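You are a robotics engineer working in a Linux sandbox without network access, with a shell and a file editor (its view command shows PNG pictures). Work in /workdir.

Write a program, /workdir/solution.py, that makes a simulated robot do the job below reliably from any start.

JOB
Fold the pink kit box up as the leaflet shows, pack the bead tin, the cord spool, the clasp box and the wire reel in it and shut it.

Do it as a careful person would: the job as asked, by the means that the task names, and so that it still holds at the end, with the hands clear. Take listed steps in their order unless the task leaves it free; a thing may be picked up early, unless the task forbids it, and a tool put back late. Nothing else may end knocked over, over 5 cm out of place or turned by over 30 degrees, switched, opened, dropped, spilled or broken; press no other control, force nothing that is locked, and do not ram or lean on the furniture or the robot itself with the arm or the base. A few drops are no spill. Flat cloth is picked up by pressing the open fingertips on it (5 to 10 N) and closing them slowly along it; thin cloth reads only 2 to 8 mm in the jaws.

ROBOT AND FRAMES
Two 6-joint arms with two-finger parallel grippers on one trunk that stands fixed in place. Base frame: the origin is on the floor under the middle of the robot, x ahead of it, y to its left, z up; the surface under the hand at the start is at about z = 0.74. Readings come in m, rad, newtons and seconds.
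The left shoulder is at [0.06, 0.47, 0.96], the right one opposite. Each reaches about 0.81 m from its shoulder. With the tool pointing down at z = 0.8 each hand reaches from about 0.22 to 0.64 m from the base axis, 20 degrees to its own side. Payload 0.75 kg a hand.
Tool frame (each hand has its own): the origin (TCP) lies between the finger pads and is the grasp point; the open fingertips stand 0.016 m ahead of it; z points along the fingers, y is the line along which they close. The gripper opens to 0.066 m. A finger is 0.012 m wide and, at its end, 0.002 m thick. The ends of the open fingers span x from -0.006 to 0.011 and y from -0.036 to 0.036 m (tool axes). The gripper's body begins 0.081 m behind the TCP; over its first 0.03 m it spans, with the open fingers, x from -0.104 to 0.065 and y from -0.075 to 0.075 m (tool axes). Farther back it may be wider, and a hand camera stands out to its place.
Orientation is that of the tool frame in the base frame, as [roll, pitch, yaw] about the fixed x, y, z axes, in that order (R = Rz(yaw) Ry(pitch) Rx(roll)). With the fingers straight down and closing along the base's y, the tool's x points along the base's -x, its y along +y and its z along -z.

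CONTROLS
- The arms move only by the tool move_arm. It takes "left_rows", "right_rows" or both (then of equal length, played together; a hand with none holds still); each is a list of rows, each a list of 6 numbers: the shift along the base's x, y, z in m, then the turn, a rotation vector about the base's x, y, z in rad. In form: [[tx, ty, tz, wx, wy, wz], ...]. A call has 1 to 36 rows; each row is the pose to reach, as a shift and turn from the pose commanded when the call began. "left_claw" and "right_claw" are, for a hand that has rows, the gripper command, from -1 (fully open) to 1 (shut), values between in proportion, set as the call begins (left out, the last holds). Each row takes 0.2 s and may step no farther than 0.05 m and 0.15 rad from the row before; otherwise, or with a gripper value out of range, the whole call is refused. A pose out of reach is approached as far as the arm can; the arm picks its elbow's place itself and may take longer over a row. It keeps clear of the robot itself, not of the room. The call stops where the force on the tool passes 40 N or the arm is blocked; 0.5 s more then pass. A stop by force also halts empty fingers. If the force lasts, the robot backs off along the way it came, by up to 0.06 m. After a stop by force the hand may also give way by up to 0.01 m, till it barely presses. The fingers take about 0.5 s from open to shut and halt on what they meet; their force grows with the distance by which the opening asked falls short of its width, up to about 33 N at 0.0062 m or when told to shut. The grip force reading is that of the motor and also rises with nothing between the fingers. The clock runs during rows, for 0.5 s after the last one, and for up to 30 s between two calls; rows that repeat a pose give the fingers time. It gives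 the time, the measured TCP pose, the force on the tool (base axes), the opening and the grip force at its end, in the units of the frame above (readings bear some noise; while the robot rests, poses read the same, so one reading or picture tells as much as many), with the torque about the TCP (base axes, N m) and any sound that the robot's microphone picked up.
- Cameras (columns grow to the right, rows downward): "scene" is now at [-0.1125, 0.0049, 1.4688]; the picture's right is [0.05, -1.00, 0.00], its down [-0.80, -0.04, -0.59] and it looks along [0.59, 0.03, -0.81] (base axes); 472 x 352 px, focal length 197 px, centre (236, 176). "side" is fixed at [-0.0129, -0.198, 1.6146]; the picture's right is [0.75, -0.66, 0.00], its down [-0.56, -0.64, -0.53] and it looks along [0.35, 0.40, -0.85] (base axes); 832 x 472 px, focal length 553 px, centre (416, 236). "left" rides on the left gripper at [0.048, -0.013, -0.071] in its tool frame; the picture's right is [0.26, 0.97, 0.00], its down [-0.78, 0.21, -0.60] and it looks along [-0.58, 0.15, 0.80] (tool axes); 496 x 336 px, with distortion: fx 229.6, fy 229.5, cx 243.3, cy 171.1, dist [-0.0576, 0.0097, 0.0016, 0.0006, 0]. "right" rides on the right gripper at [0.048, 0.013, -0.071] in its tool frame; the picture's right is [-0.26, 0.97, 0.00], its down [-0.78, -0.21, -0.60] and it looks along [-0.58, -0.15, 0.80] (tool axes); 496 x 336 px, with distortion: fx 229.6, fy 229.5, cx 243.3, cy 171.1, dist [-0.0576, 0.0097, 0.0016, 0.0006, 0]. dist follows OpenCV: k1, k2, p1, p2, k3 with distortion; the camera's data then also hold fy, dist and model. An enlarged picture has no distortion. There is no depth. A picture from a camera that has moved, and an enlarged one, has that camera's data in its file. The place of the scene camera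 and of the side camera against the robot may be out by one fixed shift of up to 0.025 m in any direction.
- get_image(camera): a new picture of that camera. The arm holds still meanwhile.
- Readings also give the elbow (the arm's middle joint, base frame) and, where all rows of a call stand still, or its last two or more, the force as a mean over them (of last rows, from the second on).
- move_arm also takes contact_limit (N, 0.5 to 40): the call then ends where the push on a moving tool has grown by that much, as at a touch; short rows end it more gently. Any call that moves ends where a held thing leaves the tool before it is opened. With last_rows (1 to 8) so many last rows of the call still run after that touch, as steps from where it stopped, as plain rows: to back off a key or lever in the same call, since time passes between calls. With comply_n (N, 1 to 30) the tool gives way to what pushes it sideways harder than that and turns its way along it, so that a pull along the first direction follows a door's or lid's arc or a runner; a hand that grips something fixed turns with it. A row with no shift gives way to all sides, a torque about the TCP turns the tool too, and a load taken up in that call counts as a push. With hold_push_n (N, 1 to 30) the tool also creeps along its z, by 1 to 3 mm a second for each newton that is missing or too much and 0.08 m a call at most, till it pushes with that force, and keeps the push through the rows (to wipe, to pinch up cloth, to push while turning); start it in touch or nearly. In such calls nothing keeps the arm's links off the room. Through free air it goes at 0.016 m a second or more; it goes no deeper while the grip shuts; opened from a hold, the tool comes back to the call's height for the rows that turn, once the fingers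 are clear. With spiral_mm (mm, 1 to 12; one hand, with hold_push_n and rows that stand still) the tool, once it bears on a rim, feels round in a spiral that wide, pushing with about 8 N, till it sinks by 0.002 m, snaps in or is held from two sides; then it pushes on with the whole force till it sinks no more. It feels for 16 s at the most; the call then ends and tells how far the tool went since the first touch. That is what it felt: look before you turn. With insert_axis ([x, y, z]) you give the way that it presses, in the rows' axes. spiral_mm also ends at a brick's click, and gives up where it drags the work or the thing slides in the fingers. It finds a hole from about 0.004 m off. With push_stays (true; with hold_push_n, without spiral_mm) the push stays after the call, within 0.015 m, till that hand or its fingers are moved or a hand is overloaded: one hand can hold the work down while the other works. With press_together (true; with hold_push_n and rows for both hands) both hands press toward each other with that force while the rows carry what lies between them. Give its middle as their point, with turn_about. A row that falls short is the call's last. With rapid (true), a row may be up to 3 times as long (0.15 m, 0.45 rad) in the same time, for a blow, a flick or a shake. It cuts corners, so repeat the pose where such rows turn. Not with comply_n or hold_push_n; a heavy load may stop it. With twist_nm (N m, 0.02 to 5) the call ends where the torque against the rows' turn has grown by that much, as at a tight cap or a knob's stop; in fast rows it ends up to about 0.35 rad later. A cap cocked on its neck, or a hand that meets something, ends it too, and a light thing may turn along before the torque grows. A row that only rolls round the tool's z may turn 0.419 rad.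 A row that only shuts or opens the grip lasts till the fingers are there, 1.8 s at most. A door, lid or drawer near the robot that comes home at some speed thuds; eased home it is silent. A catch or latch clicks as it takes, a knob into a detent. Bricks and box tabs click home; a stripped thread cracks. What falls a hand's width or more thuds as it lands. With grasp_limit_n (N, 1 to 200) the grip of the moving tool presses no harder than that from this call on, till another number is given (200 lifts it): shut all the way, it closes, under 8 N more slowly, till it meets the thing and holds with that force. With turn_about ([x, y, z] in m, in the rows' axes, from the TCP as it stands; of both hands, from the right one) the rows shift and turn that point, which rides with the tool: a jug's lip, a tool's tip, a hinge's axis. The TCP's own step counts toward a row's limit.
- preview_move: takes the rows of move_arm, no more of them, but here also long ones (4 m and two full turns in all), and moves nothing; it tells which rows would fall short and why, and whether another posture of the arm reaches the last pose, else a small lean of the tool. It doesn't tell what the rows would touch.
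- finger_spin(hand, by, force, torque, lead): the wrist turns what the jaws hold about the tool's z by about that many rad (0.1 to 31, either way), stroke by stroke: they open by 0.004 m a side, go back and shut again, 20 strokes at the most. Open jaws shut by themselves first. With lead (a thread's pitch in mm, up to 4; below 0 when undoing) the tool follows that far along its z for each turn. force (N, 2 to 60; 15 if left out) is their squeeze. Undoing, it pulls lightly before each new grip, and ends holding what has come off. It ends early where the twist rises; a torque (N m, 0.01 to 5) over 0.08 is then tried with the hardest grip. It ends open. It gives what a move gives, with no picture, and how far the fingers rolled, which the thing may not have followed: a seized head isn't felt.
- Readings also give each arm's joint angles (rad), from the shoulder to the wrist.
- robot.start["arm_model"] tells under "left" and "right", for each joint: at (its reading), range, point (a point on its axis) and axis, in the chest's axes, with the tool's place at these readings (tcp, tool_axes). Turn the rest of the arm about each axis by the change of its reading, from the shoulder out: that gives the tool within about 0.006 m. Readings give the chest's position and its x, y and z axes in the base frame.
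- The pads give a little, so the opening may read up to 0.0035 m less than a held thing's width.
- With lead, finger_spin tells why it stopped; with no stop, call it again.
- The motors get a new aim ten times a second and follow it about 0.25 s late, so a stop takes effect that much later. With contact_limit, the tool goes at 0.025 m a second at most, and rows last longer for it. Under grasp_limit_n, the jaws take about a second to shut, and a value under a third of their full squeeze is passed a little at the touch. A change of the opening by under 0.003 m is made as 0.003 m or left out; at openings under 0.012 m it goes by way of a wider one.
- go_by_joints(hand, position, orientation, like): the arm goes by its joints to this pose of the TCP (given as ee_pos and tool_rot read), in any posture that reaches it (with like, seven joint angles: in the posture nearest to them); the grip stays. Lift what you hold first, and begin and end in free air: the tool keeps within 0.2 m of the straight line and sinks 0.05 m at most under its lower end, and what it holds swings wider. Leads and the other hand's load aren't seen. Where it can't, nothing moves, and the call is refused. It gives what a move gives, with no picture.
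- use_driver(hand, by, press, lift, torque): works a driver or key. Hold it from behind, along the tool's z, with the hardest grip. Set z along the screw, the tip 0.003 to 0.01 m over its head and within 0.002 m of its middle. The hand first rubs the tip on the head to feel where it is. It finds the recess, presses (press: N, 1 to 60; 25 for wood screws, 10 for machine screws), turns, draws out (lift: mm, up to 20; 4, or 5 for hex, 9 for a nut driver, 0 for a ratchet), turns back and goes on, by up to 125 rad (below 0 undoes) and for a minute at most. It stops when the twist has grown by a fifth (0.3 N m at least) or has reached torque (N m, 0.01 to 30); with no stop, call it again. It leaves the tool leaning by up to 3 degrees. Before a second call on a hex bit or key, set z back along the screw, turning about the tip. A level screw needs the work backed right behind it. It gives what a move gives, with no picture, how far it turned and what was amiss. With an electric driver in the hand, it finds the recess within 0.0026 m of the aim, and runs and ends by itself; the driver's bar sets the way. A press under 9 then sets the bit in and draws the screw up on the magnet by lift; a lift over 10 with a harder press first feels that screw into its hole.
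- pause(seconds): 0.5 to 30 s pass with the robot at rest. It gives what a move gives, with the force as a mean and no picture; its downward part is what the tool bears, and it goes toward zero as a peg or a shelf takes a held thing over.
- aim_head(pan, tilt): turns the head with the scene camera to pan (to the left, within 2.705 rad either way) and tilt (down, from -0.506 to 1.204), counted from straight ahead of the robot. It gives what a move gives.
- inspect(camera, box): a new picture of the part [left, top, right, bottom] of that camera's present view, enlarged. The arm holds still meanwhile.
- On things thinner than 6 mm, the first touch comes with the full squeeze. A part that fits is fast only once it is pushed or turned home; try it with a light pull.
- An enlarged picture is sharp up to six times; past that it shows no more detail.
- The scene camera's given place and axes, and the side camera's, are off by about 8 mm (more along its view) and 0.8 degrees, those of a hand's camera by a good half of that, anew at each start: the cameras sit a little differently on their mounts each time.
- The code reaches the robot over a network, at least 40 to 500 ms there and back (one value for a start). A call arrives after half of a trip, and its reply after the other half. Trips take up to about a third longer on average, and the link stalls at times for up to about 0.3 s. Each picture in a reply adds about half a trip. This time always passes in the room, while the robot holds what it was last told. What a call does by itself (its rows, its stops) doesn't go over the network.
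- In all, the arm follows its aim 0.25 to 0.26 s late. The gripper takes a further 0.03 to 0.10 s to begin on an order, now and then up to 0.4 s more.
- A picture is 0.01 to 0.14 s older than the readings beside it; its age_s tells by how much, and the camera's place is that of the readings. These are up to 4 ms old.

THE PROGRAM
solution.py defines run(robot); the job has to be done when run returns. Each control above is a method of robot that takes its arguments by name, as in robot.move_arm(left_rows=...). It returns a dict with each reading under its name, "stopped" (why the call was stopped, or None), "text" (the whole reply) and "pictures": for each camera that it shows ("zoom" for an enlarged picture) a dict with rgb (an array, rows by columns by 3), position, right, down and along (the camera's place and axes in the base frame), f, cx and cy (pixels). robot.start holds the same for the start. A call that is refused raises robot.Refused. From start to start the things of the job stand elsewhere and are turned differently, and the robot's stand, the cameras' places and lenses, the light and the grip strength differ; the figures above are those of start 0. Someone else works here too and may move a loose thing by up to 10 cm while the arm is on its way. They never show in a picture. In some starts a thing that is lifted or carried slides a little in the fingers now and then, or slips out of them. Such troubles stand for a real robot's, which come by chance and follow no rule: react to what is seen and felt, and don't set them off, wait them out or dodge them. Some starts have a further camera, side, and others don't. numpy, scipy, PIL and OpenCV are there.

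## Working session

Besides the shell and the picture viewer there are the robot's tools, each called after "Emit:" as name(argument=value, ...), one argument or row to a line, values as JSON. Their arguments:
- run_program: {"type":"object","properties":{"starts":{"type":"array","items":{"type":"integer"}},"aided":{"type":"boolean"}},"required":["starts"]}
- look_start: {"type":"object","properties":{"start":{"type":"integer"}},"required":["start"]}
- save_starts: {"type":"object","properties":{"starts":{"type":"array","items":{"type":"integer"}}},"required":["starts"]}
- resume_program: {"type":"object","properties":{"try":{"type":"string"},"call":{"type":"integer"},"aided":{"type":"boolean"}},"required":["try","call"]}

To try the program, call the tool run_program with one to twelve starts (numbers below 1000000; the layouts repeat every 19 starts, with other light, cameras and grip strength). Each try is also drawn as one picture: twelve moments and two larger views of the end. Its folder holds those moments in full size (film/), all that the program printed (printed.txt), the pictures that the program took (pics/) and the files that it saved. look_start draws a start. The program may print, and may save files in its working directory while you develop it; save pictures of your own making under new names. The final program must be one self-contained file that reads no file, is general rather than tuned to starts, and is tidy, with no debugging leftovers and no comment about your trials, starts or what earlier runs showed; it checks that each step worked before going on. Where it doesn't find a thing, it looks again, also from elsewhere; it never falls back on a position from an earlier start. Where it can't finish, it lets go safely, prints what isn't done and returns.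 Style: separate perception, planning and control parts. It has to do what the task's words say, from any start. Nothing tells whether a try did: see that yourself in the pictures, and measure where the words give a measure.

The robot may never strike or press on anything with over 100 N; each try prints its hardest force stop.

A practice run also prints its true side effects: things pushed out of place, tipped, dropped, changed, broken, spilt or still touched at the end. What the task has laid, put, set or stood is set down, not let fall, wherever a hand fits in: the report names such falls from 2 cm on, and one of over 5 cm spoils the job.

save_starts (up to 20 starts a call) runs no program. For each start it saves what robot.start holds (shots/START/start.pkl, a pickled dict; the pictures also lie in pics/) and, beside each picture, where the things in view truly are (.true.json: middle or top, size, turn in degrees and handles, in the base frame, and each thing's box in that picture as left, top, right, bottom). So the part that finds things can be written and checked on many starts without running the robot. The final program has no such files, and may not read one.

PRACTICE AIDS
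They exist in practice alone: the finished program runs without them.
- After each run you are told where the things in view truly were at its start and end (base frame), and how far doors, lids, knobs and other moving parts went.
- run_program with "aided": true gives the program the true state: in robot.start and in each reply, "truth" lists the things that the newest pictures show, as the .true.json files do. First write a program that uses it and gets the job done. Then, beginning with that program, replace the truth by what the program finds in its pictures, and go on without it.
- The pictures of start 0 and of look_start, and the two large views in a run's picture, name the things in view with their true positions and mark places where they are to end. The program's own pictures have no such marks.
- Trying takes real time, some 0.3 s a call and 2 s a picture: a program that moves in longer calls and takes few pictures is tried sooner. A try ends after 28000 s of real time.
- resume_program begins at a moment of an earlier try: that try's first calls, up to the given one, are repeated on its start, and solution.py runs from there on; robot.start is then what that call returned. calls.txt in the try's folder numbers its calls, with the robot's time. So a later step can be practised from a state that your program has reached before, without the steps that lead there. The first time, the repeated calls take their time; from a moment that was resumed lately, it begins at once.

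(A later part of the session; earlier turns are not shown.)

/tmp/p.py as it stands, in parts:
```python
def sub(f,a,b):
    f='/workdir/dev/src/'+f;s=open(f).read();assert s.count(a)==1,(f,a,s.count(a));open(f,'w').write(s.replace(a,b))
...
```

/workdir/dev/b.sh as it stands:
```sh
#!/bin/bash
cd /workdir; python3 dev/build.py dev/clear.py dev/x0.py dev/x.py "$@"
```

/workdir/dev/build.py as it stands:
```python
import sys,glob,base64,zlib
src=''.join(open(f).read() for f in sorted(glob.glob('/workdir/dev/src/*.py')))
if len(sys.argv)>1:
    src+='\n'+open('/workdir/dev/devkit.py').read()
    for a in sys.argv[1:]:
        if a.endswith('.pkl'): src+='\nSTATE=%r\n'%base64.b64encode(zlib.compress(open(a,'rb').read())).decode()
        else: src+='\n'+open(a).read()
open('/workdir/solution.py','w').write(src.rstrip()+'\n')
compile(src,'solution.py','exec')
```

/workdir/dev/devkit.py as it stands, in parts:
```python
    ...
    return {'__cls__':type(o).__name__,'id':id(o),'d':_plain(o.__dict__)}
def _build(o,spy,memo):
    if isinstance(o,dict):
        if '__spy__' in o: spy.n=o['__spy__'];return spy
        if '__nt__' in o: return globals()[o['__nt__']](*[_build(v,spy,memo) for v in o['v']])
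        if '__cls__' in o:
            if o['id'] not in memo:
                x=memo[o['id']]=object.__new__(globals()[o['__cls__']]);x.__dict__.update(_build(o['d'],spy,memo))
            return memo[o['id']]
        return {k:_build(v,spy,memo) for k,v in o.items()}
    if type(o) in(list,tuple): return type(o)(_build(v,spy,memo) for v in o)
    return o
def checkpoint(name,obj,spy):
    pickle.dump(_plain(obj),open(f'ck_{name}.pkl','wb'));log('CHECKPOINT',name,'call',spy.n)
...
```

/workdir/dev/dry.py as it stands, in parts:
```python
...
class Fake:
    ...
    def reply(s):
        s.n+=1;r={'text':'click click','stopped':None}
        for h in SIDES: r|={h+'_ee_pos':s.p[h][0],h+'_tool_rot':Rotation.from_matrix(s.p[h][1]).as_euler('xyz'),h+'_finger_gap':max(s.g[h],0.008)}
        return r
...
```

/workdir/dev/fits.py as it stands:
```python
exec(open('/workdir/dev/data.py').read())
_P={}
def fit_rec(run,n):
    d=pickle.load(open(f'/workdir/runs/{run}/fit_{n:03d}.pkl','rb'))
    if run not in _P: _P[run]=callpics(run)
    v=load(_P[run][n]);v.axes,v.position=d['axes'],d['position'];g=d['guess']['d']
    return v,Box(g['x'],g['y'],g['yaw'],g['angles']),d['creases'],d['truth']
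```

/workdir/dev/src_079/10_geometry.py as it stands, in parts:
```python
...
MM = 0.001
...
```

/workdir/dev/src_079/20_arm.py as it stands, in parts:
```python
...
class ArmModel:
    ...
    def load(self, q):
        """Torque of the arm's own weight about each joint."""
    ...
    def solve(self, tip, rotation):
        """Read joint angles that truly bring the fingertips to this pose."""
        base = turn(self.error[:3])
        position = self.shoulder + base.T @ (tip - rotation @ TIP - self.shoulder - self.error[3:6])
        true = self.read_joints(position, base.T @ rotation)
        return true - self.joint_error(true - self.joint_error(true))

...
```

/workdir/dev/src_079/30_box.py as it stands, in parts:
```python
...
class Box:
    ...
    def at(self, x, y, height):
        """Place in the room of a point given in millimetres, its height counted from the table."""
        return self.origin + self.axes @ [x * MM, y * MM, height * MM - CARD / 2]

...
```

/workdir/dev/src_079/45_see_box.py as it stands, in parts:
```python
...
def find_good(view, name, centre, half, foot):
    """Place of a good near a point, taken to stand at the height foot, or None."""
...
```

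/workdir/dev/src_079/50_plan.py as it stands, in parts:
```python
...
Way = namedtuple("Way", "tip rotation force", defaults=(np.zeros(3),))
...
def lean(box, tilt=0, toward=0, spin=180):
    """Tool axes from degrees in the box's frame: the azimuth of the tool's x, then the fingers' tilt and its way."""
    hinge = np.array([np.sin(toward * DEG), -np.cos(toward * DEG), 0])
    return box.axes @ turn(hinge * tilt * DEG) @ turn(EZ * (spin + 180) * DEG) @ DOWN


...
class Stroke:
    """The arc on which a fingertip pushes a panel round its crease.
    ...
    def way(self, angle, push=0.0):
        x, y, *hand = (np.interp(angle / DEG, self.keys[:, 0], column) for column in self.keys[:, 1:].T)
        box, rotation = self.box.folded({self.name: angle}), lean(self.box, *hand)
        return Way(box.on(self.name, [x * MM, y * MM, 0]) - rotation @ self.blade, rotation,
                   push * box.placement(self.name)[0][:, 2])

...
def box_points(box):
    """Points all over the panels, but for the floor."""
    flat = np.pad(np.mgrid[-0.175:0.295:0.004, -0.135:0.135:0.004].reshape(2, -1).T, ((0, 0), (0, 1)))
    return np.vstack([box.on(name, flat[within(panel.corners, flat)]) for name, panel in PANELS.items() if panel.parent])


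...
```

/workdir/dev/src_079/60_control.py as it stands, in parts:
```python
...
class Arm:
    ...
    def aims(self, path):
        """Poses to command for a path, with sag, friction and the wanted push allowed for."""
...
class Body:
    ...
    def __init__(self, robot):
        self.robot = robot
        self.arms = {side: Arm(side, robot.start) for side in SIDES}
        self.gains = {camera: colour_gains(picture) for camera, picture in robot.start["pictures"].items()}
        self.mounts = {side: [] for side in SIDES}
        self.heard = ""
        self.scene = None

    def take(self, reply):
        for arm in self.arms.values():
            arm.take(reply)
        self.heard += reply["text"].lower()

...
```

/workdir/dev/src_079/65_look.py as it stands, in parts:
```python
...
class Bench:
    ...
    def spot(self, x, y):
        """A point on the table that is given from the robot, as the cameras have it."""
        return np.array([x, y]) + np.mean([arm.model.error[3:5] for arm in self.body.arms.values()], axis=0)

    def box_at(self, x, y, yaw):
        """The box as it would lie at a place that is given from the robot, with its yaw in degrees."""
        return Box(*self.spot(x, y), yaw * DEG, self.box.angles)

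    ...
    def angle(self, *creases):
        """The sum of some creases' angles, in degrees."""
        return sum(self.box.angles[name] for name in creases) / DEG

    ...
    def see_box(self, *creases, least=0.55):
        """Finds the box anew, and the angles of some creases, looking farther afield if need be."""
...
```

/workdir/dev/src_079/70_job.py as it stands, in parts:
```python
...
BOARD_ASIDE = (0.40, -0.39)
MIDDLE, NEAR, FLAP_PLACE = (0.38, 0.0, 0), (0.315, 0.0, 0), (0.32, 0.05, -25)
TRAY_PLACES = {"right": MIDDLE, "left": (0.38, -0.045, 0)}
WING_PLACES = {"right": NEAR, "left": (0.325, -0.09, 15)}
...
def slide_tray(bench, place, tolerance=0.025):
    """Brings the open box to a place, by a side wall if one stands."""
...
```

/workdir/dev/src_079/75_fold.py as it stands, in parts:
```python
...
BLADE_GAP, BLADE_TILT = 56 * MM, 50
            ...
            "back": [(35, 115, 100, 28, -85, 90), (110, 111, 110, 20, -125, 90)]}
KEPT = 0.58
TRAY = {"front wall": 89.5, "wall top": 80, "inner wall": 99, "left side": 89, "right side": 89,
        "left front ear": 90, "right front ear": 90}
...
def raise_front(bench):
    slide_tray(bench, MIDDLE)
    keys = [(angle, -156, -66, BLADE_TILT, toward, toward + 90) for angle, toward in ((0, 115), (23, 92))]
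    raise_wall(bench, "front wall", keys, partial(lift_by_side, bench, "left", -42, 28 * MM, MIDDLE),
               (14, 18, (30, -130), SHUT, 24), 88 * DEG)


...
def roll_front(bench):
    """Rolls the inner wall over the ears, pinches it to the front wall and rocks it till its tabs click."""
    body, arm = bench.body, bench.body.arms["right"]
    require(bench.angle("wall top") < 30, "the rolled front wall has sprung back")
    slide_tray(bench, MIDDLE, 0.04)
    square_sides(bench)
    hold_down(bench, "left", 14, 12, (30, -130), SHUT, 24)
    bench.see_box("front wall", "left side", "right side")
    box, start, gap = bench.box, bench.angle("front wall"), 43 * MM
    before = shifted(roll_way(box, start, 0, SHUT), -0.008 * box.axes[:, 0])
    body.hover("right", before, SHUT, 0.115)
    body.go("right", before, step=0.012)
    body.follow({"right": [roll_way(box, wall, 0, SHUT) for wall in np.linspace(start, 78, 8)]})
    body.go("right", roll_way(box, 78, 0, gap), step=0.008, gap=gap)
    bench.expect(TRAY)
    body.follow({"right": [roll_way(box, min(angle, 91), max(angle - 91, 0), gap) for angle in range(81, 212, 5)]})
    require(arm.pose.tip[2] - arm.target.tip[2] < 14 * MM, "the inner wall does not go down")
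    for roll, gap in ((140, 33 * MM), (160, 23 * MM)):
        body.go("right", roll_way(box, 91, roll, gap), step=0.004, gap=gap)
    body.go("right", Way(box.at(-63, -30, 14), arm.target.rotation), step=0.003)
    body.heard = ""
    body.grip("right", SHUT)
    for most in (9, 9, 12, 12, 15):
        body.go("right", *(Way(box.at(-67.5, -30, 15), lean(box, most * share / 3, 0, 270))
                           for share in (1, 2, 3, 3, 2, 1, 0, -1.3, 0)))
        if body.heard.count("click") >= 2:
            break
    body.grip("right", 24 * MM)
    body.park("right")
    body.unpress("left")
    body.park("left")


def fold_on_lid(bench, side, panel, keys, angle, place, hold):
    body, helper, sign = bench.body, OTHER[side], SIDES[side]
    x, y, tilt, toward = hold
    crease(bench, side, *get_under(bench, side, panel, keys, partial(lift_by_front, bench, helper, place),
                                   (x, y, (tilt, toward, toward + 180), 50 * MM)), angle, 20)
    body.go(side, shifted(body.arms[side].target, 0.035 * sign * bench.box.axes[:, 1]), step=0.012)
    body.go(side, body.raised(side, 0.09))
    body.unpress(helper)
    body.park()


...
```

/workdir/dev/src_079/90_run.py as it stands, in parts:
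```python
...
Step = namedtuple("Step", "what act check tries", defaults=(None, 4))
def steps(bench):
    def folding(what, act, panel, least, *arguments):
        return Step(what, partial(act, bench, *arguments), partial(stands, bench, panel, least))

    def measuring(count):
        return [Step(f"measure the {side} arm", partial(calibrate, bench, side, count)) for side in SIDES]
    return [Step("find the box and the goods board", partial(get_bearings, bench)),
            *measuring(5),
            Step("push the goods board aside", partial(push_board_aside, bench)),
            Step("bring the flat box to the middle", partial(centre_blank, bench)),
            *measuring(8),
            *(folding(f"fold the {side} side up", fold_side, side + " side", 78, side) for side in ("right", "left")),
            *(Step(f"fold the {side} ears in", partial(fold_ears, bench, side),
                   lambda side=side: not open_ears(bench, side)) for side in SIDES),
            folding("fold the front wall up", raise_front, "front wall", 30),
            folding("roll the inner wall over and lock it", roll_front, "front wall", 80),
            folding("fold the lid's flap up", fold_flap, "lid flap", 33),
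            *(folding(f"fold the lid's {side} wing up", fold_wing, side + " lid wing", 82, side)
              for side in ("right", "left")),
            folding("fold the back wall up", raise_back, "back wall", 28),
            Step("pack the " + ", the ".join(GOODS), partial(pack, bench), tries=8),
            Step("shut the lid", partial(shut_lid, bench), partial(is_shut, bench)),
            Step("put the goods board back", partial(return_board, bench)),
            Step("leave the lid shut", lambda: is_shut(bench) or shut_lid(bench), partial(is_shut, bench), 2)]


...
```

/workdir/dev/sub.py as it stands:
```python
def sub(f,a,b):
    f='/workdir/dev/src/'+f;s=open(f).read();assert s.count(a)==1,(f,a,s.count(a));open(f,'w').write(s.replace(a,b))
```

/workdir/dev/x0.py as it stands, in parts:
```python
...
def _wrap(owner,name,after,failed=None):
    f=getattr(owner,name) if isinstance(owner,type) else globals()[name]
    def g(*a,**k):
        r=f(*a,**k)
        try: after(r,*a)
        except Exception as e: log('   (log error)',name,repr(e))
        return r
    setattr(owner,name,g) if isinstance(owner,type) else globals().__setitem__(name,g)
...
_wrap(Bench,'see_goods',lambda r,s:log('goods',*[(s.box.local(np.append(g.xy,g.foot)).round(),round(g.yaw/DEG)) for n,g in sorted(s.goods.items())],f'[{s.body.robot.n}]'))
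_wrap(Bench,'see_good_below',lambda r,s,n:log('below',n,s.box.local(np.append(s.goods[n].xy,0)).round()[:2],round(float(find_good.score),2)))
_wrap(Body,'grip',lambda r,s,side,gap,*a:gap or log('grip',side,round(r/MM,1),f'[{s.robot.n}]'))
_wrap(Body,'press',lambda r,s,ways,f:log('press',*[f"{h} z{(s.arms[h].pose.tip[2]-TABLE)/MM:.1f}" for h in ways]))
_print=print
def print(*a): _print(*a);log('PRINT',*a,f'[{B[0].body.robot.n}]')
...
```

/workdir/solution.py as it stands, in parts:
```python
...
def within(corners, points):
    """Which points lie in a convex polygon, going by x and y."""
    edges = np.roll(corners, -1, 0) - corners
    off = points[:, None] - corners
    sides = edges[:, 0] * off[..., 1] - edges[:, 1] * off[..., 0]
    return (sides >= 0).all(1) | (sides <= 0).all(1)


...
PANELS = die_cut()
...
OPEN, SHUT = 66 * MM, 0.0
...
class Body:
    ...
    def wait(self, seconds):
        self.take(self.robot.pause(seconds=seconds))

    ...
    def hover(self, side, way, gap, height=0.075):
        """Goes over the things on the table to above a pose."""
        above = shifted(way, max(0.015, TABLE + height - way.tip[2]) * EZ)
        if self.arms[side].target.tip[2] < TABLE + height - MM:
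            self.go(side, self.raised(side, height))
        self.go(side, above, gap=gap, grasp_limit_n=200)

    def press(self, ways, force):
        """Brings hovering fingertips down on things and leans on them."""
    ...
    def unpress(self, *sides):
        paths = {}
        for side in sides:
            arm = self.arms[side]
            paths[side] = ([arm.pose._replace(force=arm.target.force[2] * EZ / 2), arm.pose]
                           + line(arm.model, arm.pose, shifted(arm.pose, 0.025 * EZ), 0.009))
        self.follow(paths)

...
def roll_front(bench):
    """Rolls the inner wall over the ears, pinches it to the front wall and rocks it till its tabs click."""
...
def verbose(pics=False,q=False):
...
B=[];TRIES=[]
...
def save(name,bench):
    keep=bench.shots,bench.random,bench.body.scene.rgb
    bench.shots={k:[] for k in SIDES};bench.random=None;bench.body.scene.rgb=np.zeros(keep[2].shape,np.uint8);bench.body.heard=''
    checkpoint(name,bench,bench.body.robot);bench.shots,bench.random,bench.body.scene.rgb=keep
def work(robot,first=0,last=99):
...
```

```bash
cd /workdir; cat dev/src/80_pack.py dev/src/85_shut.py
```

```text
# ======================================================================== the job: packing

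CARRY_HEIGHT = 0.062


def pick(bench, name):
    """Takes a good with the right hand, after a last look from above it; gives its width in the jaws."""
    body, arm = bench.body, bench.body.arms["right"]
    way, width = plan_grasp(arm.model, name, bench.goods, bench.board, bench.box)
    body.hover("right", way, OPEN, CARRY_HEIGHT)
    before = bench.goods[name]
    bench.see_good_below(name)
    way = shifted(way, np.append(bench.goods[name].xy - before.xy, 0))
    body.go("right", shifted(way, 0.024 * EZ), step=0.012, gap=width + GRASP_ROOM)
    body.go("right", shifted(way, (way.tip - arm.pose.tip) * [1, 1, 0]), step=0.005)
    require(-5 * MM < body.grip("right", SHUT, 16) - width < 3 * MM, f"the {name} was missed")
    return width


def put(bench, name, width, slot):
    """Carries the held good over the wall and sets it down in a slot."""
    body, arm = bench.body, bench.body.arms["right"]
    lifted = body.raised("right", CARRY_HEIGHT)
    body.go("right", lifted, step=0.012, carrying=True)
    for _ in range(3):
        way = Way(bench.box.at(*slot, 5), lean(bench.box))
        body.go("right", way._replace(tip=np.append(way.tip[:2], lifted.tip[2])), step=0.025, carrying=True)
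        require(arm.gap > width - 7 * MM, f"the {name} slipped")
        bench.see_box()
        if np.linalg.norm(bench.box.at(*slot, 5) - way.tip) < 2 * MM:
            break
    way = shifted(way, (way.tip - arm.pose.tip) * [1, 1, 0])
    body.go("right", shifted(way, 0.012 * EZ), step=0.01, carrying=True)
    body.go("right", way, step=0.003)
    body.grip("right", width + 9 * MM)
    body.go("right", body.raised("right"), step=0.012)


def unpacked(bench):
    """Looks for the goods; gives those that do not stand in a slot of the box, the nearest to one first."""
    bench.body.park("right", at=AWAY)
    bench.see_box()
    bench.see_goods()
    nearest = {name: row.min() for name, row in slot_distances(bench.box, bench.goods).items()}
    return sorted((name for name in GOODS if nearest[name] > 0.012), key=nearest.get)


def pack(bench):
    bench.see_board()
    for _ in range(2 * len(GOODS)):
        names = unpacked(bench)
        if not names:
            return
        distances = slot_distances(bench.box, bench.goods)
        room = np.min([row for other, row in distances.items() if other != names[0]], axis=0)
        put(bench, names[0], pick(bench, names[0]), SLOTS[np.minimum(room, 0.048).argmax()])
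    raise Failed("the goods do not stay in their places")


# ======================================================================== the job: shutting


def turn_box(bench):
    """Slides the box round by its front wall until that faces the right hand, which keeps hold."""
    body, arm, start, end = bench.body, bench.body.arms["right"], bench.box, bench.box_at(*SHUTTING_PLACE)
    take_box(bench, "right", front_grip(start, 0, 90, 32))
    places = np.linspace([start.x, start.y, start.yaw], [end.x, end.y, end.yaw], 18)
    for leg in np.split(places, 3):
        bench.box = Box(*leg[3], start.angles)
        body.follow({"right": [shifted(front_grip(Box(*place), 0, 90, 32), 2 * MM * EZ) for place in leg]})
        require(arm.gap > 5 * MM, "the box slipped")
    hold = arm.gripped_at = front_grip(end, 0, 90, 32)
    body.go("right", hold, hold._replace(force=-6 * EZ))
    bench.box = end
    bench.see_box("back wall", "lid flap")
    require(abs(bench.box.local(arm.pose.tip)[0] - end.local(hold.tip)[0]) < 5, "the box slipped")


def swing_lid(bench):
    """The left hand brings the lid over until its wings are in, while the right one keeps the box from sliding."""
    body, box = bench.body, bench.box
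    bent, start = bench.angle("lid"), bench.angle("back wall", "lid") - 2

    def swing(totals, push):
        return [swing_way(box, min(total - bent, 90), max(bent, total - 90), push * (total >= 90)) for total in totals]
    scoop = swing(np.linspace(start, max(start, 110), 22), 3)
    beyond = shifted(scoop[0], 0.04 * box.axes[:, 0])
    body.hover("left", beyond, OPEN, 0.19)
    body.go("left", beyond, scoop[0], step=0.015)
    bench.expect({"back wall": KEPT * 90, "lid": KEPT * 60})
    body.follow({"left": scoop})
    body.go("right", front_grip(box, 0, 90, 32))
    body.go("right", fence_way(box, 0), gap=FENCE_GAP, grasp_limit_n=200)
    body.follow({"right": [fence_way(box, tilt) for tilt in range(6, 61, 6)]})
    body.follow({"left": swing(range(112, 149, 4), 3.5)})
    body.go("right", fence_way(box, 60, -115, 38), step=0.008)
    body.follow({"left": swing(range(150, 159, 2), 4)})
    bench.expect({"back wall": 90, "lid": 67})
    bench.see_box("lid", "lid flap")
    require(bench.angle("lid") > 58, "the lid is stuck")


def tuck_flap(bench):
    """The right hand takes the lid over, bends the flap against the left one as a backstop and guides it in."""
    body, box, left, right = bench.body, bench.box, bench.body.arms["left"], bench.body.arms["right"]
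    ahead = box.axes[:, 0]
    over, on = (tuck_way(box, bench.angle("lid"), bench.angle("lid flap"), off=off) for off in (16, -2))
    body.go("right", shifted(over, -0.03 * ahead), over, step=0.012)
    body.go("right", on, step=0.004)
    stop = Way(box.at(78, 0, 36), lean(box, 35, 180, 0))
    body.go("left", body.raised("left", 0.09), step=0.005)
    body.go("left", Way(box.at(90, 0, 75), stop.rotation), shifted(stop, 0.009 * ahead), step=0.012)
    body.go("left", stop, step=0.004)
    body.follow({"left": [stop._replace(force=-push * ahead) for push in (1.5, 3, 4.5)],
                 "right": [tuck_way(box, 65, flap, push) for flap, push in ((78, 1.5), (93, 3), (106, 4.5))]})
    lack = (right.target.tip - right.pose.tip + left.pose.tip - left.target.tip) @ ahead
    push = np.clip(4.5 + 0.5 * lack / MM, 2, 9)
    body.follow({"left": [stop._replace(force=-push * ahead)],
                 "right": [tuck_way(box, lid, 106, push) for lid in range(65, 78, 2)]})
    require(right.pose.tip[2] - right.target.tip[2] < 0.011, "the flap did not go in")
    tucked = right.target
    upper = tucked.tip + tucked.rotation[:, 1] * FENCE_GAP / 2
    body.follow({"left": [stop._replace(force=-push * share * ahead) for share in (0.66, 0.33, 0)],
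                 "right": [swung(tucked._replace(force=tucked.force * max(0, 1 - angle / 18)), upper,
                                 angle * DEG * box.axes[:, 1]) for angle in np.linspace(6, 45, 7)]})
    body.go("left", shifted(stop, 0.03 * ahead))
    body.park("left")
    bench.expect({"back wall": 87, "lid": 80, "lid flap": 90})
    bench.see_box("lid")


def press_lid(bench):
    """One finger presses the lid down until the other rests on the front wall."""
    body = bench.body
    if body.arms["right"].target.tip[2] > TABLE + 0.1:
        body.hover("right", lid_press_way(bench.box), FENCE_GAP, 0.1)
        bench.check_box()
    body.go("right", shifted(lid_press_way(bench.box), 0.01 * EZ), step=0.004)
    body.press({"right": lid_press_way(bench.box)}, 12)
    body.wait(6)
    body.unpress("right")
    body.park("right", at=AWAY)
    bench.expect({"lid": 93})


def shut_lid(bench):
    if bench.angle("back wall", "lid") < 165:
        require(bench.angle("lid") < 30, "the lid has sprung open")
        turn_box(bench)
        swing_lid(bench)
        tuck_flap(bench)
    press_lid(bench)


def is_shut(bench):
    bench.see_box("back wall", "lid", "lid flap")
    return bench.angle("back wall") > 80 and bench.angle("back wall", "lid") > 176


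def return_board(bench):
    """Pushes the shut box to the left, off the place where the goods board lay, and the board back there."""
    body = bench.body
    if not bench.board_home:
        return
    bench.see_box()
    box = bench.box
    shift = bench.board_home.xy[1] + 0.2 - box.y
    if shift > 0.01:
        touch = easier(body.arms["right"].model, Way(box.at(-78, 0, 22), lean(box, 30, 0)))
        before = shifted(touch, -0.012 * box.axes[:, 0])
        body.hover("right", before, OPEN)
        bench.check_box()
        bench.box = Box(box.x, box.y + shift, box.yaw, box.angles)
        body.go("right", before, shifted(touch, shift * EY), shifted(before, shift * EY), step=0.009)
        body.park("right", at=AWAY)
        bench.see_box()
        require(bench.box.y > box.y + shift - 0.015, "the box did not slide")
    slide_board(bench, bench.board_home.xy, 0.02)
```

```bash
cd /workdir; cat >> dev/fits.py <<'E'
_s=open('/workdir/dev/devkit.py').read();exec(_s[_s.index('def _build'):_s.index('def checkpoint')])
class _Spy: pass
def ck(run,k): return _build(pickle.load(open(f'/workdir/runs/{run}/ck_{k}.pkl','rb')),_Spy(),{})
E
cat > /tmp/t.py <<'E'
exec(open('/workdir/dev/fits.py').read())
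cube=np.array([0.052,0,-0.074])
for run in sorted(glob.glob('/workdir/runs/07[59]_*')):
    run=run.split('/')[-1]
    b=ck(run,7);o=[]
    box=b.box_at(*MIDDLE)
    keys = [(angle, -156, -66, BLADE_TILT, toward, toward + 90) for angle, toward in ((0, 115), (23, 92))]
    st=Stroke(box,'front wall',keys,BLADE_GAP)
    for side,w in (('right',st.way(0.06)),('left',Way(b.box.at(-127.5,109.7,0),lean(b.box)))):
        arm=b.body.arms[side];p,r=arm.aims([w])[0];o.append((p+r@cube)[0]/MM)
    qs=[]
    for dx in (0,0.02):
        box=b.box_at(0.38+dx,0,0);m=b.body.arms['left'].model
        qs+=[m.solve(box.at(14,18,z),lean(box,30,-130))[[2,4]] for z in (3,75)]
    print(run[-8:],np.round(o),(b.spot(0,0)/MM).round(),np.ravel(qs))
E
python3 /tmp/t.py; grep -n "comfortable\|q\[" dev/dry.py | cut -c1-220
```

```text
5_start0 [199. 206.] [13.  5.] [0.98 1.19 0.97 1.3  0.83 1.27 0.82 1.38]
_start11 [195. 198.] [16. 13.] [1.11 1.09 1.1  1.2  0.99 1.16 0.98 1.27]
_start14 [198. 217.] [ 38. -19.] [0.93 1.2  0.93 1.31 0.78 1.28 0.78 1.38]
_start15 [189. 212.] [ -8. -10.] [1.01 1.19 1.01 1.3  0.87 1.26 0.87 1.37]
_start18 [194. 203.] [ 11. -15.] [1.07 1.15 1.07 1.26 0.95 1.21 0.94 1.32]
5_start4 [205. 204.] [12. -2.] [1.08 1.13 1.08 1.25 0.96 1.2  0.96 1.31]
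_start10 [188. 201.] [ -9. -23.] [1.08 1.15 1.08 1.26 0.96 1.21 0.95 1.32]
start108 [194. 203.] [-8. 18.] [1.01 1.21 1.01 1.32 0.88 1.28 0.87 1.39]
_start12 [199. 202.] [ 42. -25.] [0.98 1.14 0.98 1.25 0.84 1.21 0.84 1.32]
start120 [196. 210.] [-11.  -7.] [1.03 1.15 1.03 1.26 0.9  1.22 0.89 1.32]
start128 [195. 219.] [61. -4.] [0.92 1.2  0.92 1.31 0.77 1.28 0.76 1.39]
_start16 [183. 206.] [35. -7.] [1.05 1.15 1.04 1.26 0.92 1.22 0.91 1.33]
_start17 [191. 210.] [ 1. 15.] [1.03 1.16 1.03 1.27 0.9  1.23 0.89 1.34]
9_start2 [195. 208.] [-10. -30.] [1.01 1.17 1.   1.28 0.87 1.24 0.86 1.35]
9_start5 [201. 199.] [25. -1.] [1.01 1.11 1.01 1.22 0.87 1.18 0.87 1.29]
9_start9 [194. 212.] [ -9. -24.] [1.   1.17 1.   1.28 0.86 1.24 0.86 1.35]
```

```bash
cd /workdir; cat dev/sub.py - > /tmp/p.py <<'E'
sub('60_control.py','self.heard = ""','self.clicks = 0')
sub('60_control.py','self.heard += reply["text"].lower()','self.clicks += reply["text"].lower().count("click")')
sub('75_fold.py','body.heard = ""','body.clicks = 0')
sub('75_fold.py','if body.heard.count("click") >= 2:','if body.clicks >= TABS:')
sub('75_fold.py','KEPT = 0.58\n','KEPT, TABS = 0.58, 2\n')
sub('75_fold.py','''def fold_on_lid(''','''def is_locked(bench):
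    bench.see_box()
    return bench.angle("wall top") > 30 and bench.body.clicks >= TABS


def fold_on_lid(''')
sub('90_run.py','''folding("roll the inner wall over and lock it", roll_front, "front wall", 80),''','''Step("roll the inner wall over and lock it", partial(roll_front, bench), partial(is_locked, bench)),''')
sub('75_fold.py','''    slide_tray(bench, MIDDLE)
''','''    slide_tray(bench, FRONT_PLACE, 0.045)
''')
sub('75_fold.py','28 * MM, MIDDLE)','28 * MM, FRONT_PLACE)')
sub('75_fold.py','slide_tray(bench, MIDDLE, 0.04)','slide_tray(bench, FRONT_PLACE, 0.045)')
sub('70_job.py','MIDDLE, NEAR, FLAP_PLACE = (0.38, 0.0, 0), (0.315, 0.0, 0), (0.32, 0.05, -25)\n','MIDDLE, NEAR = (0.384, 0.0, 0), (0.315, 0.0, 0)\nFRONT_PLACE, FLAP_PLACE = (0.402, 0.0, 0), (0.32, 0.05, -25)\n')
sub('70_job.py','"left": (0.38, -0.045, 0)','"left": (0.384, -0.045, 0)')
E
python3 /tmp/p.py; sed -n 93,190p dev/src/45_see_box.py; awk 'length>120{print FILENAME": "FNR}' dev/src/*.py
```

```text
def best_match(evidence, grid, shapes):
    """The place and score of the best fit in a picture from above; shapes maps yaws to masks inside and outside."""
    matches = []
    for yaw, (inside, *outside) in shapes.items():
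        means = [cv2.filter2D(evidence, -1, np.float32(mask / mask.sum()), borderType=cv2.BORDER_CONSTANT)
                 for mask in (inside, *outside)]
        score = means[0] - np.mean(means[1:], axis=0)
        peak = np.unravel_index(score.argmax(), score.shape)
        matches.append((Place(grid[peak][:2], yaw), score[peak]))
    return max(matches, key=lambda match: match[1])


def oblongs(length, width, margin, yaws):
    """Masks of an oblong and of a margin round it, in pixels, for each yaw."""
    reach = int(np.hypot(length, width) / 2 + 1.5 * margin) + 1
    points = np.dstack(np.mgrid[-reach:reach + 1, -reach:reach + 1])
    beyond = {yaw: (np.abs(points @ turn(EZ * yaw)[:2, :2]) - [length / 2, width / 2]).max(-1) for yaw in yaws}
    return {yaw: (off < 0, (off > 0) & (off < margin)) for yaw, off in beyond.items()}


def board_evidence(view, box):
    """Like card_evidence, but without the box and without vivid colours."""
    r, g, b = channels(view.rgb)
    evidence = card_evidence(r, g, b) * (r < 1.7 * g)
    return evidence * (1 - cv2.dilate(silhouette(view, box_solids(box)), None))


def find_board(view, box):
    """Rough place of the goods board in a wide picture."""
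    pitch = 5 * MM
    top, grid = view.from_above(board_evidence(view, box), (0.4, -0.15), (0.28, 0.45), pitch, BOARD_TOP)
    return best_match(top, grid, oblongs(*[2 * BOARD_HALF / pitch] * 2, 4, np.arange(-45, 45, 6) * DEG))[0]


def fit_board(view, guess, box):
    """The goods board's place, refined from a guess, and how well its outline agrees."""
    evidence = board_evidence(view, box)

    def place_of(x):
        return Place(guess.xy + x[:2] * MM, guess.yaw + x[2] * DEG)
    board = place_of(climb(lambda x: np.vdot(silhouette(view, [board_solid(place_of(x))]), evidence),
                           np.zeros(3), (8, 3, 1)))
    return board, outline_agreement(view, [board_solid(board)], evidence)


def good_evidence(name, top):
    """Where a picture from above, at a millimetre a pixel, has a good's colour; the tin's is a thin teal ring."""
    r, g, b = np.log(channels(top, 0.6) + 8)
    if name == "bead tin":
        return ramp(cv2.morphologyEx(g - r, cv2.MORPH_TOPHAT, np.ones((6, 6))), 0.01, 0.07) * ramp(b - r, 0.4, 0.25)
    if name == "cord spool":
        return ramp(np.minimum(r, g) - b, 0.25, 0.55) * ramp(r - g, 0.5, 0.35)
    if name == "wire reel":
        return ramp(b - r, 0.15, 0.35) * ramp(g - r, 0, 0.1)
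    purple = ramp(b - g, 0.15, 0.3) * ramp(r - g, 0, 0.1) * ramp(b - r, -0.1, 0) * np.exp(b)
    return ramp(purple / (cv2.dilate(cv2.blur(purple, (5, 5)), np.ones((21, 21))) + 10), 0.4, 0.8)


def find_good(view, name, centre, half, foot):
    """Place of a good near a point, taken to stand at the height foot, or None."""
    top, grid = view.from_above(view.rgb, centre, (half, half), MM, foot + GOODS_HEIGHT)
    if name in BANDS:
        radius = np.hypot(*np.mgrid[-26:27, -26:27])
        shapes = {0.0: [(radius >= inner) & (radius < outer) for inner, outer in BANDS[name]]}
    else:
        shapes = oblongs(*GOODS[name], 4, np.arange(-90, 90, 3) * DEG)
    place, score = best_match(np.float32(good_evidence(name, top)), grid, shapes)
    find_good.score = score
    return place._replace(foot=foot) if score > 0.4 else None


def settled(view, good, board, box):
    """A good's place moved along the camera's ray onto what it stands on: the board, the box's floor or the table."""
    for foot, corners in ((BOARD_TOP, board_solid(board)[[0, 2, 6, 4]]),
                          (FLOOR, box.on("floor", PANELS["floor"].corners)), (TABLE, None)):
        ray = np.append(good.xy, good.foot + GOODS_HEIGHT) - view.position
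        point = view.position + ray * (foot + GOODS_HEIGHT - view.position[2]) / ray[2]
        if corners is None or within(corners, point[None]):
            return Place(point[:2], good.yaw, foot)


def other_things(view, box, board):
    """Points on the table that are covered or hidden by light things other than the box and the board."""
    known = cv2.dilate(silhouette(view, box_solids(box) + [board_solid(board)]), np.ones((9, 9)))
    top, grid = view.from_above(card_evidence(*channels(view.rgb)) - known, (0.6, 0), (0.3, 0.7), 0.01, TABLE)
    return grid[cv2.morphologyEx(np.uint8(top > 0.5), cv2.MORPH_OPEN, np.ones((3, 3))) > 0][:, :2]


dev/src/50_plan.py: 164
```

```bash
cd /workdir; cat dev/sub.py - > /tmp/p.py <<'E'
sub('45_see_box.py','    find_good.score = score\n','')
sub('50_plan.py','''flat[within(panel.corners, flat)]) for name, panel in PANELS.items() if panel.parent])''','''flat[within(panel.corners, flat)])
                      for name, panel in PANELS.items() if panel.parent])''')
s=open('/workdir/dev/x0.py').read()
s=s.replace("round(float(find_good.score),2)","round(float(LAST[-1]),2)").replace("_print=print","LAST=[];_wrap(None,'best_match',lambda r,*a:LAST.append(r[1]))\n_print=print")
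open('/workdir/dev/x0.py','w').write(s)
E
python3 /tmp/p.py; grep -n "click" dev/dry.py | cut -c1-160; timeout 500 python3 dev/dry.py 4 2>&1 | tail -4 | cut -c1-160; python3 dev/build.py; python3 -m py_compile solution.py && wc solution.py; python3 -m pyflakes solution.py 2>&1 | head -3
python3 - <<'E'
import re,ast
s=open('/workdir/solution.py').read();t=ast.parse(s)
names={n.name for n in ast.walk(t) if isinstance(n,(ast.FunctionDef,ast.ClassDef))}|{x.id for n in t.body if isinstance(n,ast.Assign) for x in ast.walk(n) if isinstance(x,ast.Name) and isinstance(x.ctx,ast.Store)}|{a.asname or a.name for n in t.body if isinstance(n,(ast.Import,ast.ImportFrom)) for a in n.names}
print([n for n in names if len(re.findall(r'\b'+n+r'\b',s))<2])
E
```

```text
11:        s.n+=1;r={'text':'click click','stopped':None}
   !! uneasy left [-1.09, 0.7, 0.48, -0.03, 1.98, -1.14] 1 of 39 call 1 calibrate<dry
start 4 [0. 0.] calls 407 t 1007
 1887 11154 90758 solution.py
python3.13: No module named pyflakes
['run']
```

Emit:
run_program(
  starts=[206,215,216,212],
)

```text
start 206: the program ran to its end; ended at 1066 s after 553 calls; force stops 0; side effects: none; picture: runs/080_start206/film.png
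truly, at the start (base frame, m): pink kit box middle [0.384, 0.142, 0.741], turned -75.0 degrees; bead tin middle [0.421, -0.189, 0.759], turned -128.0 degrees; pink kit box inside top [0.386, 0.142, 0.743], turned -75.0 degrees; cord spool middle [0.469, -0.126, 0.759], turned -128.0 degrees; clasp box middle [0.406, -0.077, 0.759], turned -128.0 degrees; wire reel middle [0.357, -0.14, 0.758], turned -128.0 degrees; goods board middle [0.413, -0.133, 0.745], turned -128.0 degrees; pink kit box wall top middle [0.266, 0.11, 0.741], turned to -0.0 degrees (shut 90.0, open 0.0); pink kit box front wall middle [0.292, 0.117, 0.741], turned to -0.0 degrees (shut 90.0, open 0.0); pink kit box inner wall middle [0.241, 0.103, 0.741], turned to 0.0 degrees (shut 90.0, open 0.0); pink kit box right front ear middle [0.319, 0.01, 0.741], turned to -0.0 degrees (shut 90.0, open 0.0); pink kit box left front ear middle [0.261, 0.222, 0.741], turned to -0.0 degrees (shut 90.0, open 0.0); pink kit box right side middle [0.413, 0.036, 0.741], turned to 0.0 degrees (shut 90.0, open 0.0); pink kit box left side middle [0.355, 0.248, 0.741], turned to 0.0 degrees (shut 90.0, open 0.0); pink kit box back wall middle [0.476, 0.167, 0.741], turned to -0.0 degrees (shut 90.0, open 0.0); pink kit box right back ear middle [0.504, 0.061, 0.741], turned to 0.0 degrees (shut 90.0, open 0.0)
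truly, at the end (base frame, m): pink kit box middle [0.342, 0.062, 0.741], turned -2.0 degrees; bead tin middle [0.377, 0.041, 0.752], turned -42.0 degrees; pink kit box inside top [0.342, 0.064, 0.743], turned -2.0 degrees; cord spool middle [0.377, 0.096, 0.752], turned -41.0 degrees; clasp box middle [0.312, 0.098, 0.752], turned -92.0 degrees; wire reel middle [0.31, 0.045, 0.751], turned -40.0 degrees; pink kit box left back ear middle [0.283, 0.132, 0.765], turned to 89.5 degrees (shut 90.0, open 0.0); pink kit box back wall middle [0.343, 0.135, 0.765], turned to 87.3 degrees (shut 90.0, open 0.0); pink kit box right back ear middle [0.404, 0.129, 0.765], turned to 89.5 degrees (shut 90.0, open 0.0); pink kit box lid middle [0.342, 0.069, 0.788], turned to 92.8 degrees (shut 90.0, open 0.0); pink kit box left lid wing middle [0.259, 0.069, 0.771], turned to 88.6 degrees (shut 90.0, open 0.0); pink kit box left side middle [0.255, 0.065, 0.765], turned to 89.2 degrees (shut 90.0, open 0.0); pink kit box right lid wing middle [0.424, 0.064, 0.771], turned to 87.6 degrees (shut 90.0, open 0.0); pink kit box right side middle [0.428, 0.06, 0.765], turned to 89.2 degrees (shut 90.0, open 0.0); pink kit box wall top middle [0.34, -0.006, 0.789], turned to 82.1 degrees (shut 90.0, open 0.0); pink kit box left front ear middle [0.282, -0.005, 0.765], turned to 89.6 degrees (shut 90.0, open 0.0)
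truly, parts that move: pink kit box wall top turns from 90 (shut) to 0 (open) degrees: -0 at the start, -0 to 97.8 on the way, 82.1 at the end; pink kit box front wall turns from 90 (shut) to 0 (open) degrees: -0 at the start, -0 to 91.4 on the way, 89.4 at the end; pink kit box inner wall turns from 90 (shut) to 0 (open) degrees: 0 at the start, 0 to 106.1 on the way, 96.9 at the end; pink kit box right front ear turns from 90 (shut) to 0 (open) degrees: -0 at the start, -27.9 to 156.3 on the way, 89.6 at the end; pink kit box left front ear turns from 90 (shut) to 0 (open) degrees: -0 at the start, -27.9 to 156.7 on the way, 89.6 at the end; pink kit box right side turns from 90 (shut) to 0 (open) degrees: 0 at the start, 0 to 146.3 on the way, 89.2 at the end; pink kit box left side turns from 90 (shut) to 0 (open) degrees: 0 at the start, -0.1 to 146.5 on the way, 89.2 at the end; pink kit box back wall turns from 90 (shut) to 0 (open) degrees: -0 at the start, -0.9 to 90.6 on the way, 87.3 at the end
The box is folded, packed and shut.

start 215: the program ran to its end; ended at 1199 s after 548 calls; force stops 0; side effects: none; picture: runs/080_start215/film.png
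truly, at the start (base frame, m): pink kit box middle [0.392, 0.145, 0.741], turned -69.0 degrees; bead tin middle [0.339, -0.089, 0.759], turned 126.0 degrees; pink kit box inside top [0.393, 0.145, 0.743], turned -69.0 degrees; cord spool middle [0.386, -0.154, 0.759], turned 126.0 degrees; clasp box middle [0.451, -0.107, 0.759], turned 126.0 degrees; wire reel middle [0.404, -0.042, 0.758], turned 126.0 degrees; pink kit box front wall middle [0.303, 0.111, 0.741], turned to -0.0 degrees (shut 90.0, open 0.0); pink kit box wall top middle [0.277, 0.102, 0.741], turned to -0.0 degrees (shut 90.0, open 0.0); pink kit box inner wall middle [0.253, 0.093, 0.741], turned to 0.0 degrees (shut 90.0, open 0.0); pink kit box right front ear middle [0.339, 0.007, 0.741], turned to -0.0 degrees (shut 90.0, open 0.0); pink kit box right side middle [0.43, 0.041, 0.741], turned to 0.0 degrees (shut 90.0, open 0.0); pink kit box left front ear middle [0.262, 0.214, 0.741], turned to -0.0 degrees (shut 90.0, open 0.0); pink kit box left side middle [0.353, 0.248, 0.741], turned to 0.0 degrees (shut 90.0, open 0.0); pink kit box back wall middle [0.481, 0.178, 0.741], turned to -0.0 degrees (shut 90.0, open 0.0); pink kit box right back ear middle [0.519, 0.075, 0.741], turned to 0.0 degrees (shut 90.0, open 0.0); goods board middle [0.395, -0.098, 0.745], turned 126.0 degrees
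truly, at the end (base frame, m): pink kit box middle [0.347, 0.098, 0.741], turned -2.0 degrees; bead tin middle [0.383, 0.13, 0.752], turned -147.0 degrees; pink kit box inside top [0.347, 0.1, 0.743], turned -2.0 degrees; cord spool middle [0.383, 0.077, 0.752], turned -147.0 degrees; clasp box middle [0.315, 0.081, 0.752], turned -92.0 degrees; wire reel middle [0.314, 0.131, 0.751], turned -145.0 degrees; pink kit box left back ear middle [0.289, 0.168, 0.765], turned to 89.5 degrees (shut 90.0, open 0.0); pink kit box back wall middle [0.349, 0.171, 0.765], turned to 87.3 degrees (shut 90.0, open 0.0); pink kit box lid middle [0.347, 0.105, 0.788], turned to 92.7 degrees (shut 90.0, open 0.0); pink kit box right back ear middle [0.409, 0.164, 0.765], turned to 89.5 degrees (shut 90.0, open 0.0); pink kit box left lid wing middle [0.265, 0.105, 0.771], turned to 90.2 degrees (shut 90.0, open 0.0); pink kit box left side middle [0.26, 0.101, 0.765], turned to 89.2 degrees (shut 90.0, open 0.0); pink kit box right lid wing middle [0.429, 0.099, 0.771], turned to 88.9 degrees (shut 90.0, open 0.0); pink kit box right side middle [0.433, 0.095, 0.765], turned to 89.2 degrees (shut 90.0, open 0.0); pink kit box wall top middle [0.344, 0.029, 0.789], turned to 82.3 degrees (shut 90.0, open 0.0); pink kit box lid flap middle [0.345, 0.038, 0.769], turned to 86.9 degrees (shut 90.0, open 0.0)
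truly, parts that move: pink kit box front wall turns from 90 (shut) to 0 (open) degrees: -0 at the start, -0 to 91.1 on the way, 89.4 at the end; pink kit box wall top turns from 90 (shut) to 0 (open) degrees: -0 at the start, -0.1 to 98.4 on the way, 82.3 at the end; pink kit box inner wall turns from 90 (shut) to 0 (open) degrees: 0 at the start, 0 to 107.6 on the way, 96.7 at the end; pink kit box right front ear turns from 90 (shut) to 0 (open) degrees: -0 at the start, -31.3 to 152.4 on the way, 89.6 at the end; pink kit box right side turns from 90 (shut) to 0 (open) degrees: 0 at the start, 0 to 147.5 on the way, 89.2 at the end; pink kit box left front ear turns from 90 (shut) to 0 (open) degrees: -0 at the start, -30.2 to 152.9 on the way, 89.6 at the end; pink kit box left side turns from 90 (shut) to 0 (open) degrees: 0 at the start, -0.2 to 147.3 on the way, 89.2 at the end; pink kit box back wall turns from 90 (shut) to 0 (open) degrees: -0 at the start, -1 to 90.6 on the way, 87.3 at the end
The box is folded, packed and shut.

start 216: the program ran to its end; ended at 1085 s after 600 calls; force stops 0; side effects: none; picture: runs/080_start216/film.png
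truly, at the start (base frame, m): pink kit box middle [0.348, 0.189, 0.741], turned -125.0 degrees; bead tin middle [0.381, -0.132, 0.759], turned -5.0 degrees; pink kit box inside top [0.349, 0.188, 0.743], turned -125.0 degrees; cord spool middle [0.302, -0.125, 0.759], turned -5.0 degrees; clasp box middle [0.294, -0.204, 0.759], turned -5.0 degrees; wire reel middle [0.374, -0.212, 0.758], turned -5.0 degrees; pink kit box right side middle [0.284, 0.099, 0.741], turned to 0.0 degrees (shut 90.0, open 0.0); goods board middle [0.338, -0.168, 0.745], turned -5.0 degrees; pink kit box right back ear middle [0.361, 0.044, 0.741], turned to 0.0 degrees (shut 90.0, open 0.0); pink kit box right front ear middle [0.204, 0.155, 0.741], turned to -0.0 degrees (shut 90.0, open 0.0); pink kit box back wall middle [0.425, 0.134, 0.741], turned to -0.0 degrees (shut 90.0, open 0.0); pink kit box front wall middle [0.27, 0.244, 0.741], turned to -0.0 degrees (shut 90.0, open 0.0); pink kit box right lid wing middle [0.443, -0.002, 0.741], turned to 0.0 degrees (shut 90.0, open 0.0); pink kit box wall top middle [0.248, 0.259, 0.741], turned to -0.0 degrees (shut 90.0, open 0.0); pink kit box inner wall middle [0.226, 0.275, 0.741], turned to 0.0 degrees (shut 90.0, open 0.0); pink kit box lid middle [0.499, 0.081, 0.741], turned to 0.0 degrees (shut 90.0, open 0.0)
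truly, at the end (base frame, m): pink kit box middle [0.343, 0.03, 0.741], turned 1.0 degrees; bead tin middle [0.376, 0.064, 0.752], turned 84.0 degrees; pink kit box inside top [0.343, 0.031, 0.743], turned 1.0 degrees; cord spool middle [0.31, 0.062, 0.752], turned 83.0 degrees; clasp box middle [0.309, 0.009, 0.752], turned 90.0 degrees; wire reel middle [0.376, 0.01, 0.751], turned 83.0 degrees; pink kit box left back ear middle [0.282, 0.097, 0.765], turned to 89.5 degrees (shut 90.0, open 0.0); pink kit box back wall middle [0.342, 0.102, 0.765], turned to 87.3 degrees (shut 90.0, open 0.0); pink kit box right back ear middle [0.402, 0.099, 0.765], turned to 89.5 degrees (shut 90.0, open 0.0); pink kit box lid middle [0.343, 0.037, 0.788], turned to 92.8 degrees (shut 90.0, open 0.0); pink kit box left lid wing middle [0.261, 0.033, 0.771], turned to 90.0 degrees (shut 90.0, open 0.0); pink kit box left side middle [0.256, 0.029, 0.765], turned to 89.2 degrees (shut 90.0, open 0.0); pink kit box right lid wing middle [0.425, 0.035, 0.771], turned to 87.6 degrees (shut 90.0, open 0.0); pink kit box right side middle [0.429, 0.031, 0.765], turned to 89.2 degrees (shut 90.0, open 0.0); goods board middle [0.342, -0.174, 0.745], turned -6.0 degrees; pink kit box wall top middle [0.343, -0.039, 0.789], turned to 79.8 degrees (shut 90.0, open 0.0)
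truly, parts that move: pink kit box right side turns from 90 (shut) to 0 (open) degrees: 0 at the start, 0 to 146.6 on the way, 89.2 at the end; pink kit box right back ear turns from 90 (shut) to 0 (open) degrees: 0 at the start, -27.9 to 151 on the way, 89.5 at the end; pink kit box right front ear turns from 90 (shut) to 0 (open) degrees: -0 at the start, -27.9 to 154.8 on the way, 89.6 at the end; pink kit box back wall turns from 90 (shut) to 0 (open) degrees: -0 at the start, -0.9 to 90.6 on the way, 87.3 at the end; pink kit box front wall turns from 90 (shut) to 0 (open) degrees: -0 at the start, -0 to 90.9 on the way, 89.5 at the end; pink kit box right lid wing turns from 90 (shut) to 0 (open) degrees: 0 at the start, 0 to 150.4 on the way, 87.6 at the end; pink kit box wall top turns from 90 (shut) to 0 (open) degrees: -0 at the start, -0.1 to 98.5 on the way, 79.8 at the end; pink kit box inner wall turns from 90 (shut) to 0 (open) degrees: 0 at the start, 0 to 108.1 on the way, 99.2 at the end
Trouble trying to measure the right arm: too few pictures agree
Trouble trying to fold the lid's flap up: the front wall was missed
The box is folded, packed and shut.

start 212: the program ran to its end; ended at 724 s after 337 calls; force stops 0; side effects: kit board was pushed out of place; picture: runs/080_start212/film.png
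truly, at the start (base frame, m): pink kit box middle [0.369, 0.144, 0.741], turned -68.0 degrees; bead tin middle [0.417, -0.166, 0.759], turned -80.0 degrees; pink kit box inside top [0.37, 0.145, 0.743], turned -68.0 degrees; cord spool middle [0.403, -0.087, 0.759], turned -80.0 degrees; clasp box middle [0.324, -0.1, 0.759], turned -80.0 degrees; wire reel middle [0.338, -0.179, 0.758], turned -80.0 degrees; pink kit box front wall middle [0.28, 0.109, 0.741], turned to -0.0 degrees (shut 90.0, open 0.0); pink kit box wall top middle [0.255, 0.099, 0.741], turned to -0.0 degrees (shut 90.0, open 0.0); pink kit box inner wall middle [0.23, 0.09, 0.741], turned to 0.0 degrees (shut 90.0, open 0.0); pink kit box right front ear middle [0.319, 0.006, 0.741], turned to -0.0 degrees (shut 90.0, open 0.0); pink kit box right side middle [0.409, 0.042, 0.741], turned to 0.0 degrees (shut 90.0, open 0.0); pink kit box left front ear middle [0.238, 0.211, 0.741], turned to -0.0 degrees (shut 90.0, open 0.0); pink kit box left side middle [0.328, 0.247, 0.741], turned to 0.0 degrees (shut 90.0, open 0.0); pink kit box back wall middle [0.457, 0.18, 0.741], turned to -0.0 degrees (shut 90.0, open 0.0); pink kit box right back ear middle [0.497, 0.077, 0.741], turned to 0.0 degrees (shut 90.0, open 0.0); pink kit box left back ear middle [0.416, 0.282, 0.741], turned to 0.0 degrees (shut 90.0, open 0.0)
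truly, at the end (base frame, m): pink kit box middle [0.395, 0.012, 0.742], turned -91.0 degrees; bead tin middle [0.44, -0.409, 0.759], turned -80.0 degrees; pink kit box inside top [0.397, 0.012, 0.743], turned -91.0 degrees; cord spool middle [0.426, -0.33, 0.759], turned -80.0 degrees; clasp box middle [0.347, -0.344, 0.759], turned -80.0 degrees; wire reel middle [0.361, -0.423, 0.758], turned -80.0 degrees; goods board middle [0.394, -0.377, 0.745], turned -80.0 degrees; kit box leaflet middle [0.528, 0.558, 0.873], turned -89.0 degrees; pink kit box left side middle [0.396, 0.099, 0.765], turned to 89.4 degrees (shut 90.0, open 0.0); pink kit box left front ear middle [0.327, 0.07, 0.765], turned to 89.6 degrees (shut 90.0, open 0.0); pink kit box right side middle [0.394, -0.075, 0.765], turned to 89.7 degrees (shut 90.0, open 0.0); pink kit box right front ear middle [0.326, -0.045, 0.765], turned to 89.6 degrees (shut 90.0, open 0.0)
truly, parts that move: pink kit box front wall turns from 90 (shut) to 0 (open) degrees: -0 at the start, -0 to 90.7 on the way, 89.6 at the end; pink kit box wall top turns from 90 (shut) to 0 (open) degrees: -0 at the start, -0.1 to 98.4 on the way, 70.2 at the end; pink kit box inner wall turns from 90 (shut) to 0 (open) degrees: 0 at the start, 0 to 106.4 on the way, 106 at the end; pink kit box right front ear turns from 90 (shut) to 0 (open) degrees: -0 at the start, -40.9 to 156.4 on the way, 89.6 at the end; pink kit box right side turns from 90 (shut) to 0 (open) degrees: 0 at the start, 0 to 149.7 on the way, 89.7 at the end; pink kit box left front ear turns from 90 (shut) to 0 (open) degrees: -0 at the start, -34.8 to 155.7 on the way, 89.6 at the end; pink kit box left side turns from 90 (shut) to 0 (open) degrees: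 0 at the start, -0.3 to 148.3 on the way, 89.4 at the end; pink kit box back wall turns from 90 (shut) to 0 (open) degrees: -0 at the start, -0.6 to 1.5 on the way, 0 at the end
Trouble trying to roll the inner wall over and lock it: the rolled front wall has sprung back
Trouble trying to roll the inner wall over and lock it: the rolled front wall has sprung back
Trouble trying to roll the inner wall over and lock it: the rolled front wall has sprung back
Not done: roll the inner wall over and lock it; fold the lid's flap up; fold the lid's right wing up; fold the lid's left wing up; fold the back wall up; pack the bead tin, the cord spool, the clasp box, the wire reel; shut the lid; put the goods board back; leave the lid shut
```

```bash
cd /workdir; cat > dev/x.py <<'E'
def main(robot):
    work(robot,0,12)
    bench=B[0];body=bench.body
    save(12,bench)
    roll_front(bench)
    bench.see_box()
    save('rolled',bench)
    verbose(True)
    for x,y,f in ((-66.5,-30,8),(-66.5,-30,16),(-66.5,-30,25)):
        way=Way(bench.box.at(x,y,51),lean(bench.box,spin=180))
        body.hover('right',way,SHUT)
        body.press({'right':way},f)
        body.wait(2)
        body.unpress('right')
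E
dev/b.sh; python3 -m py_compile solution.py && echo ok
```

```text
ok
```

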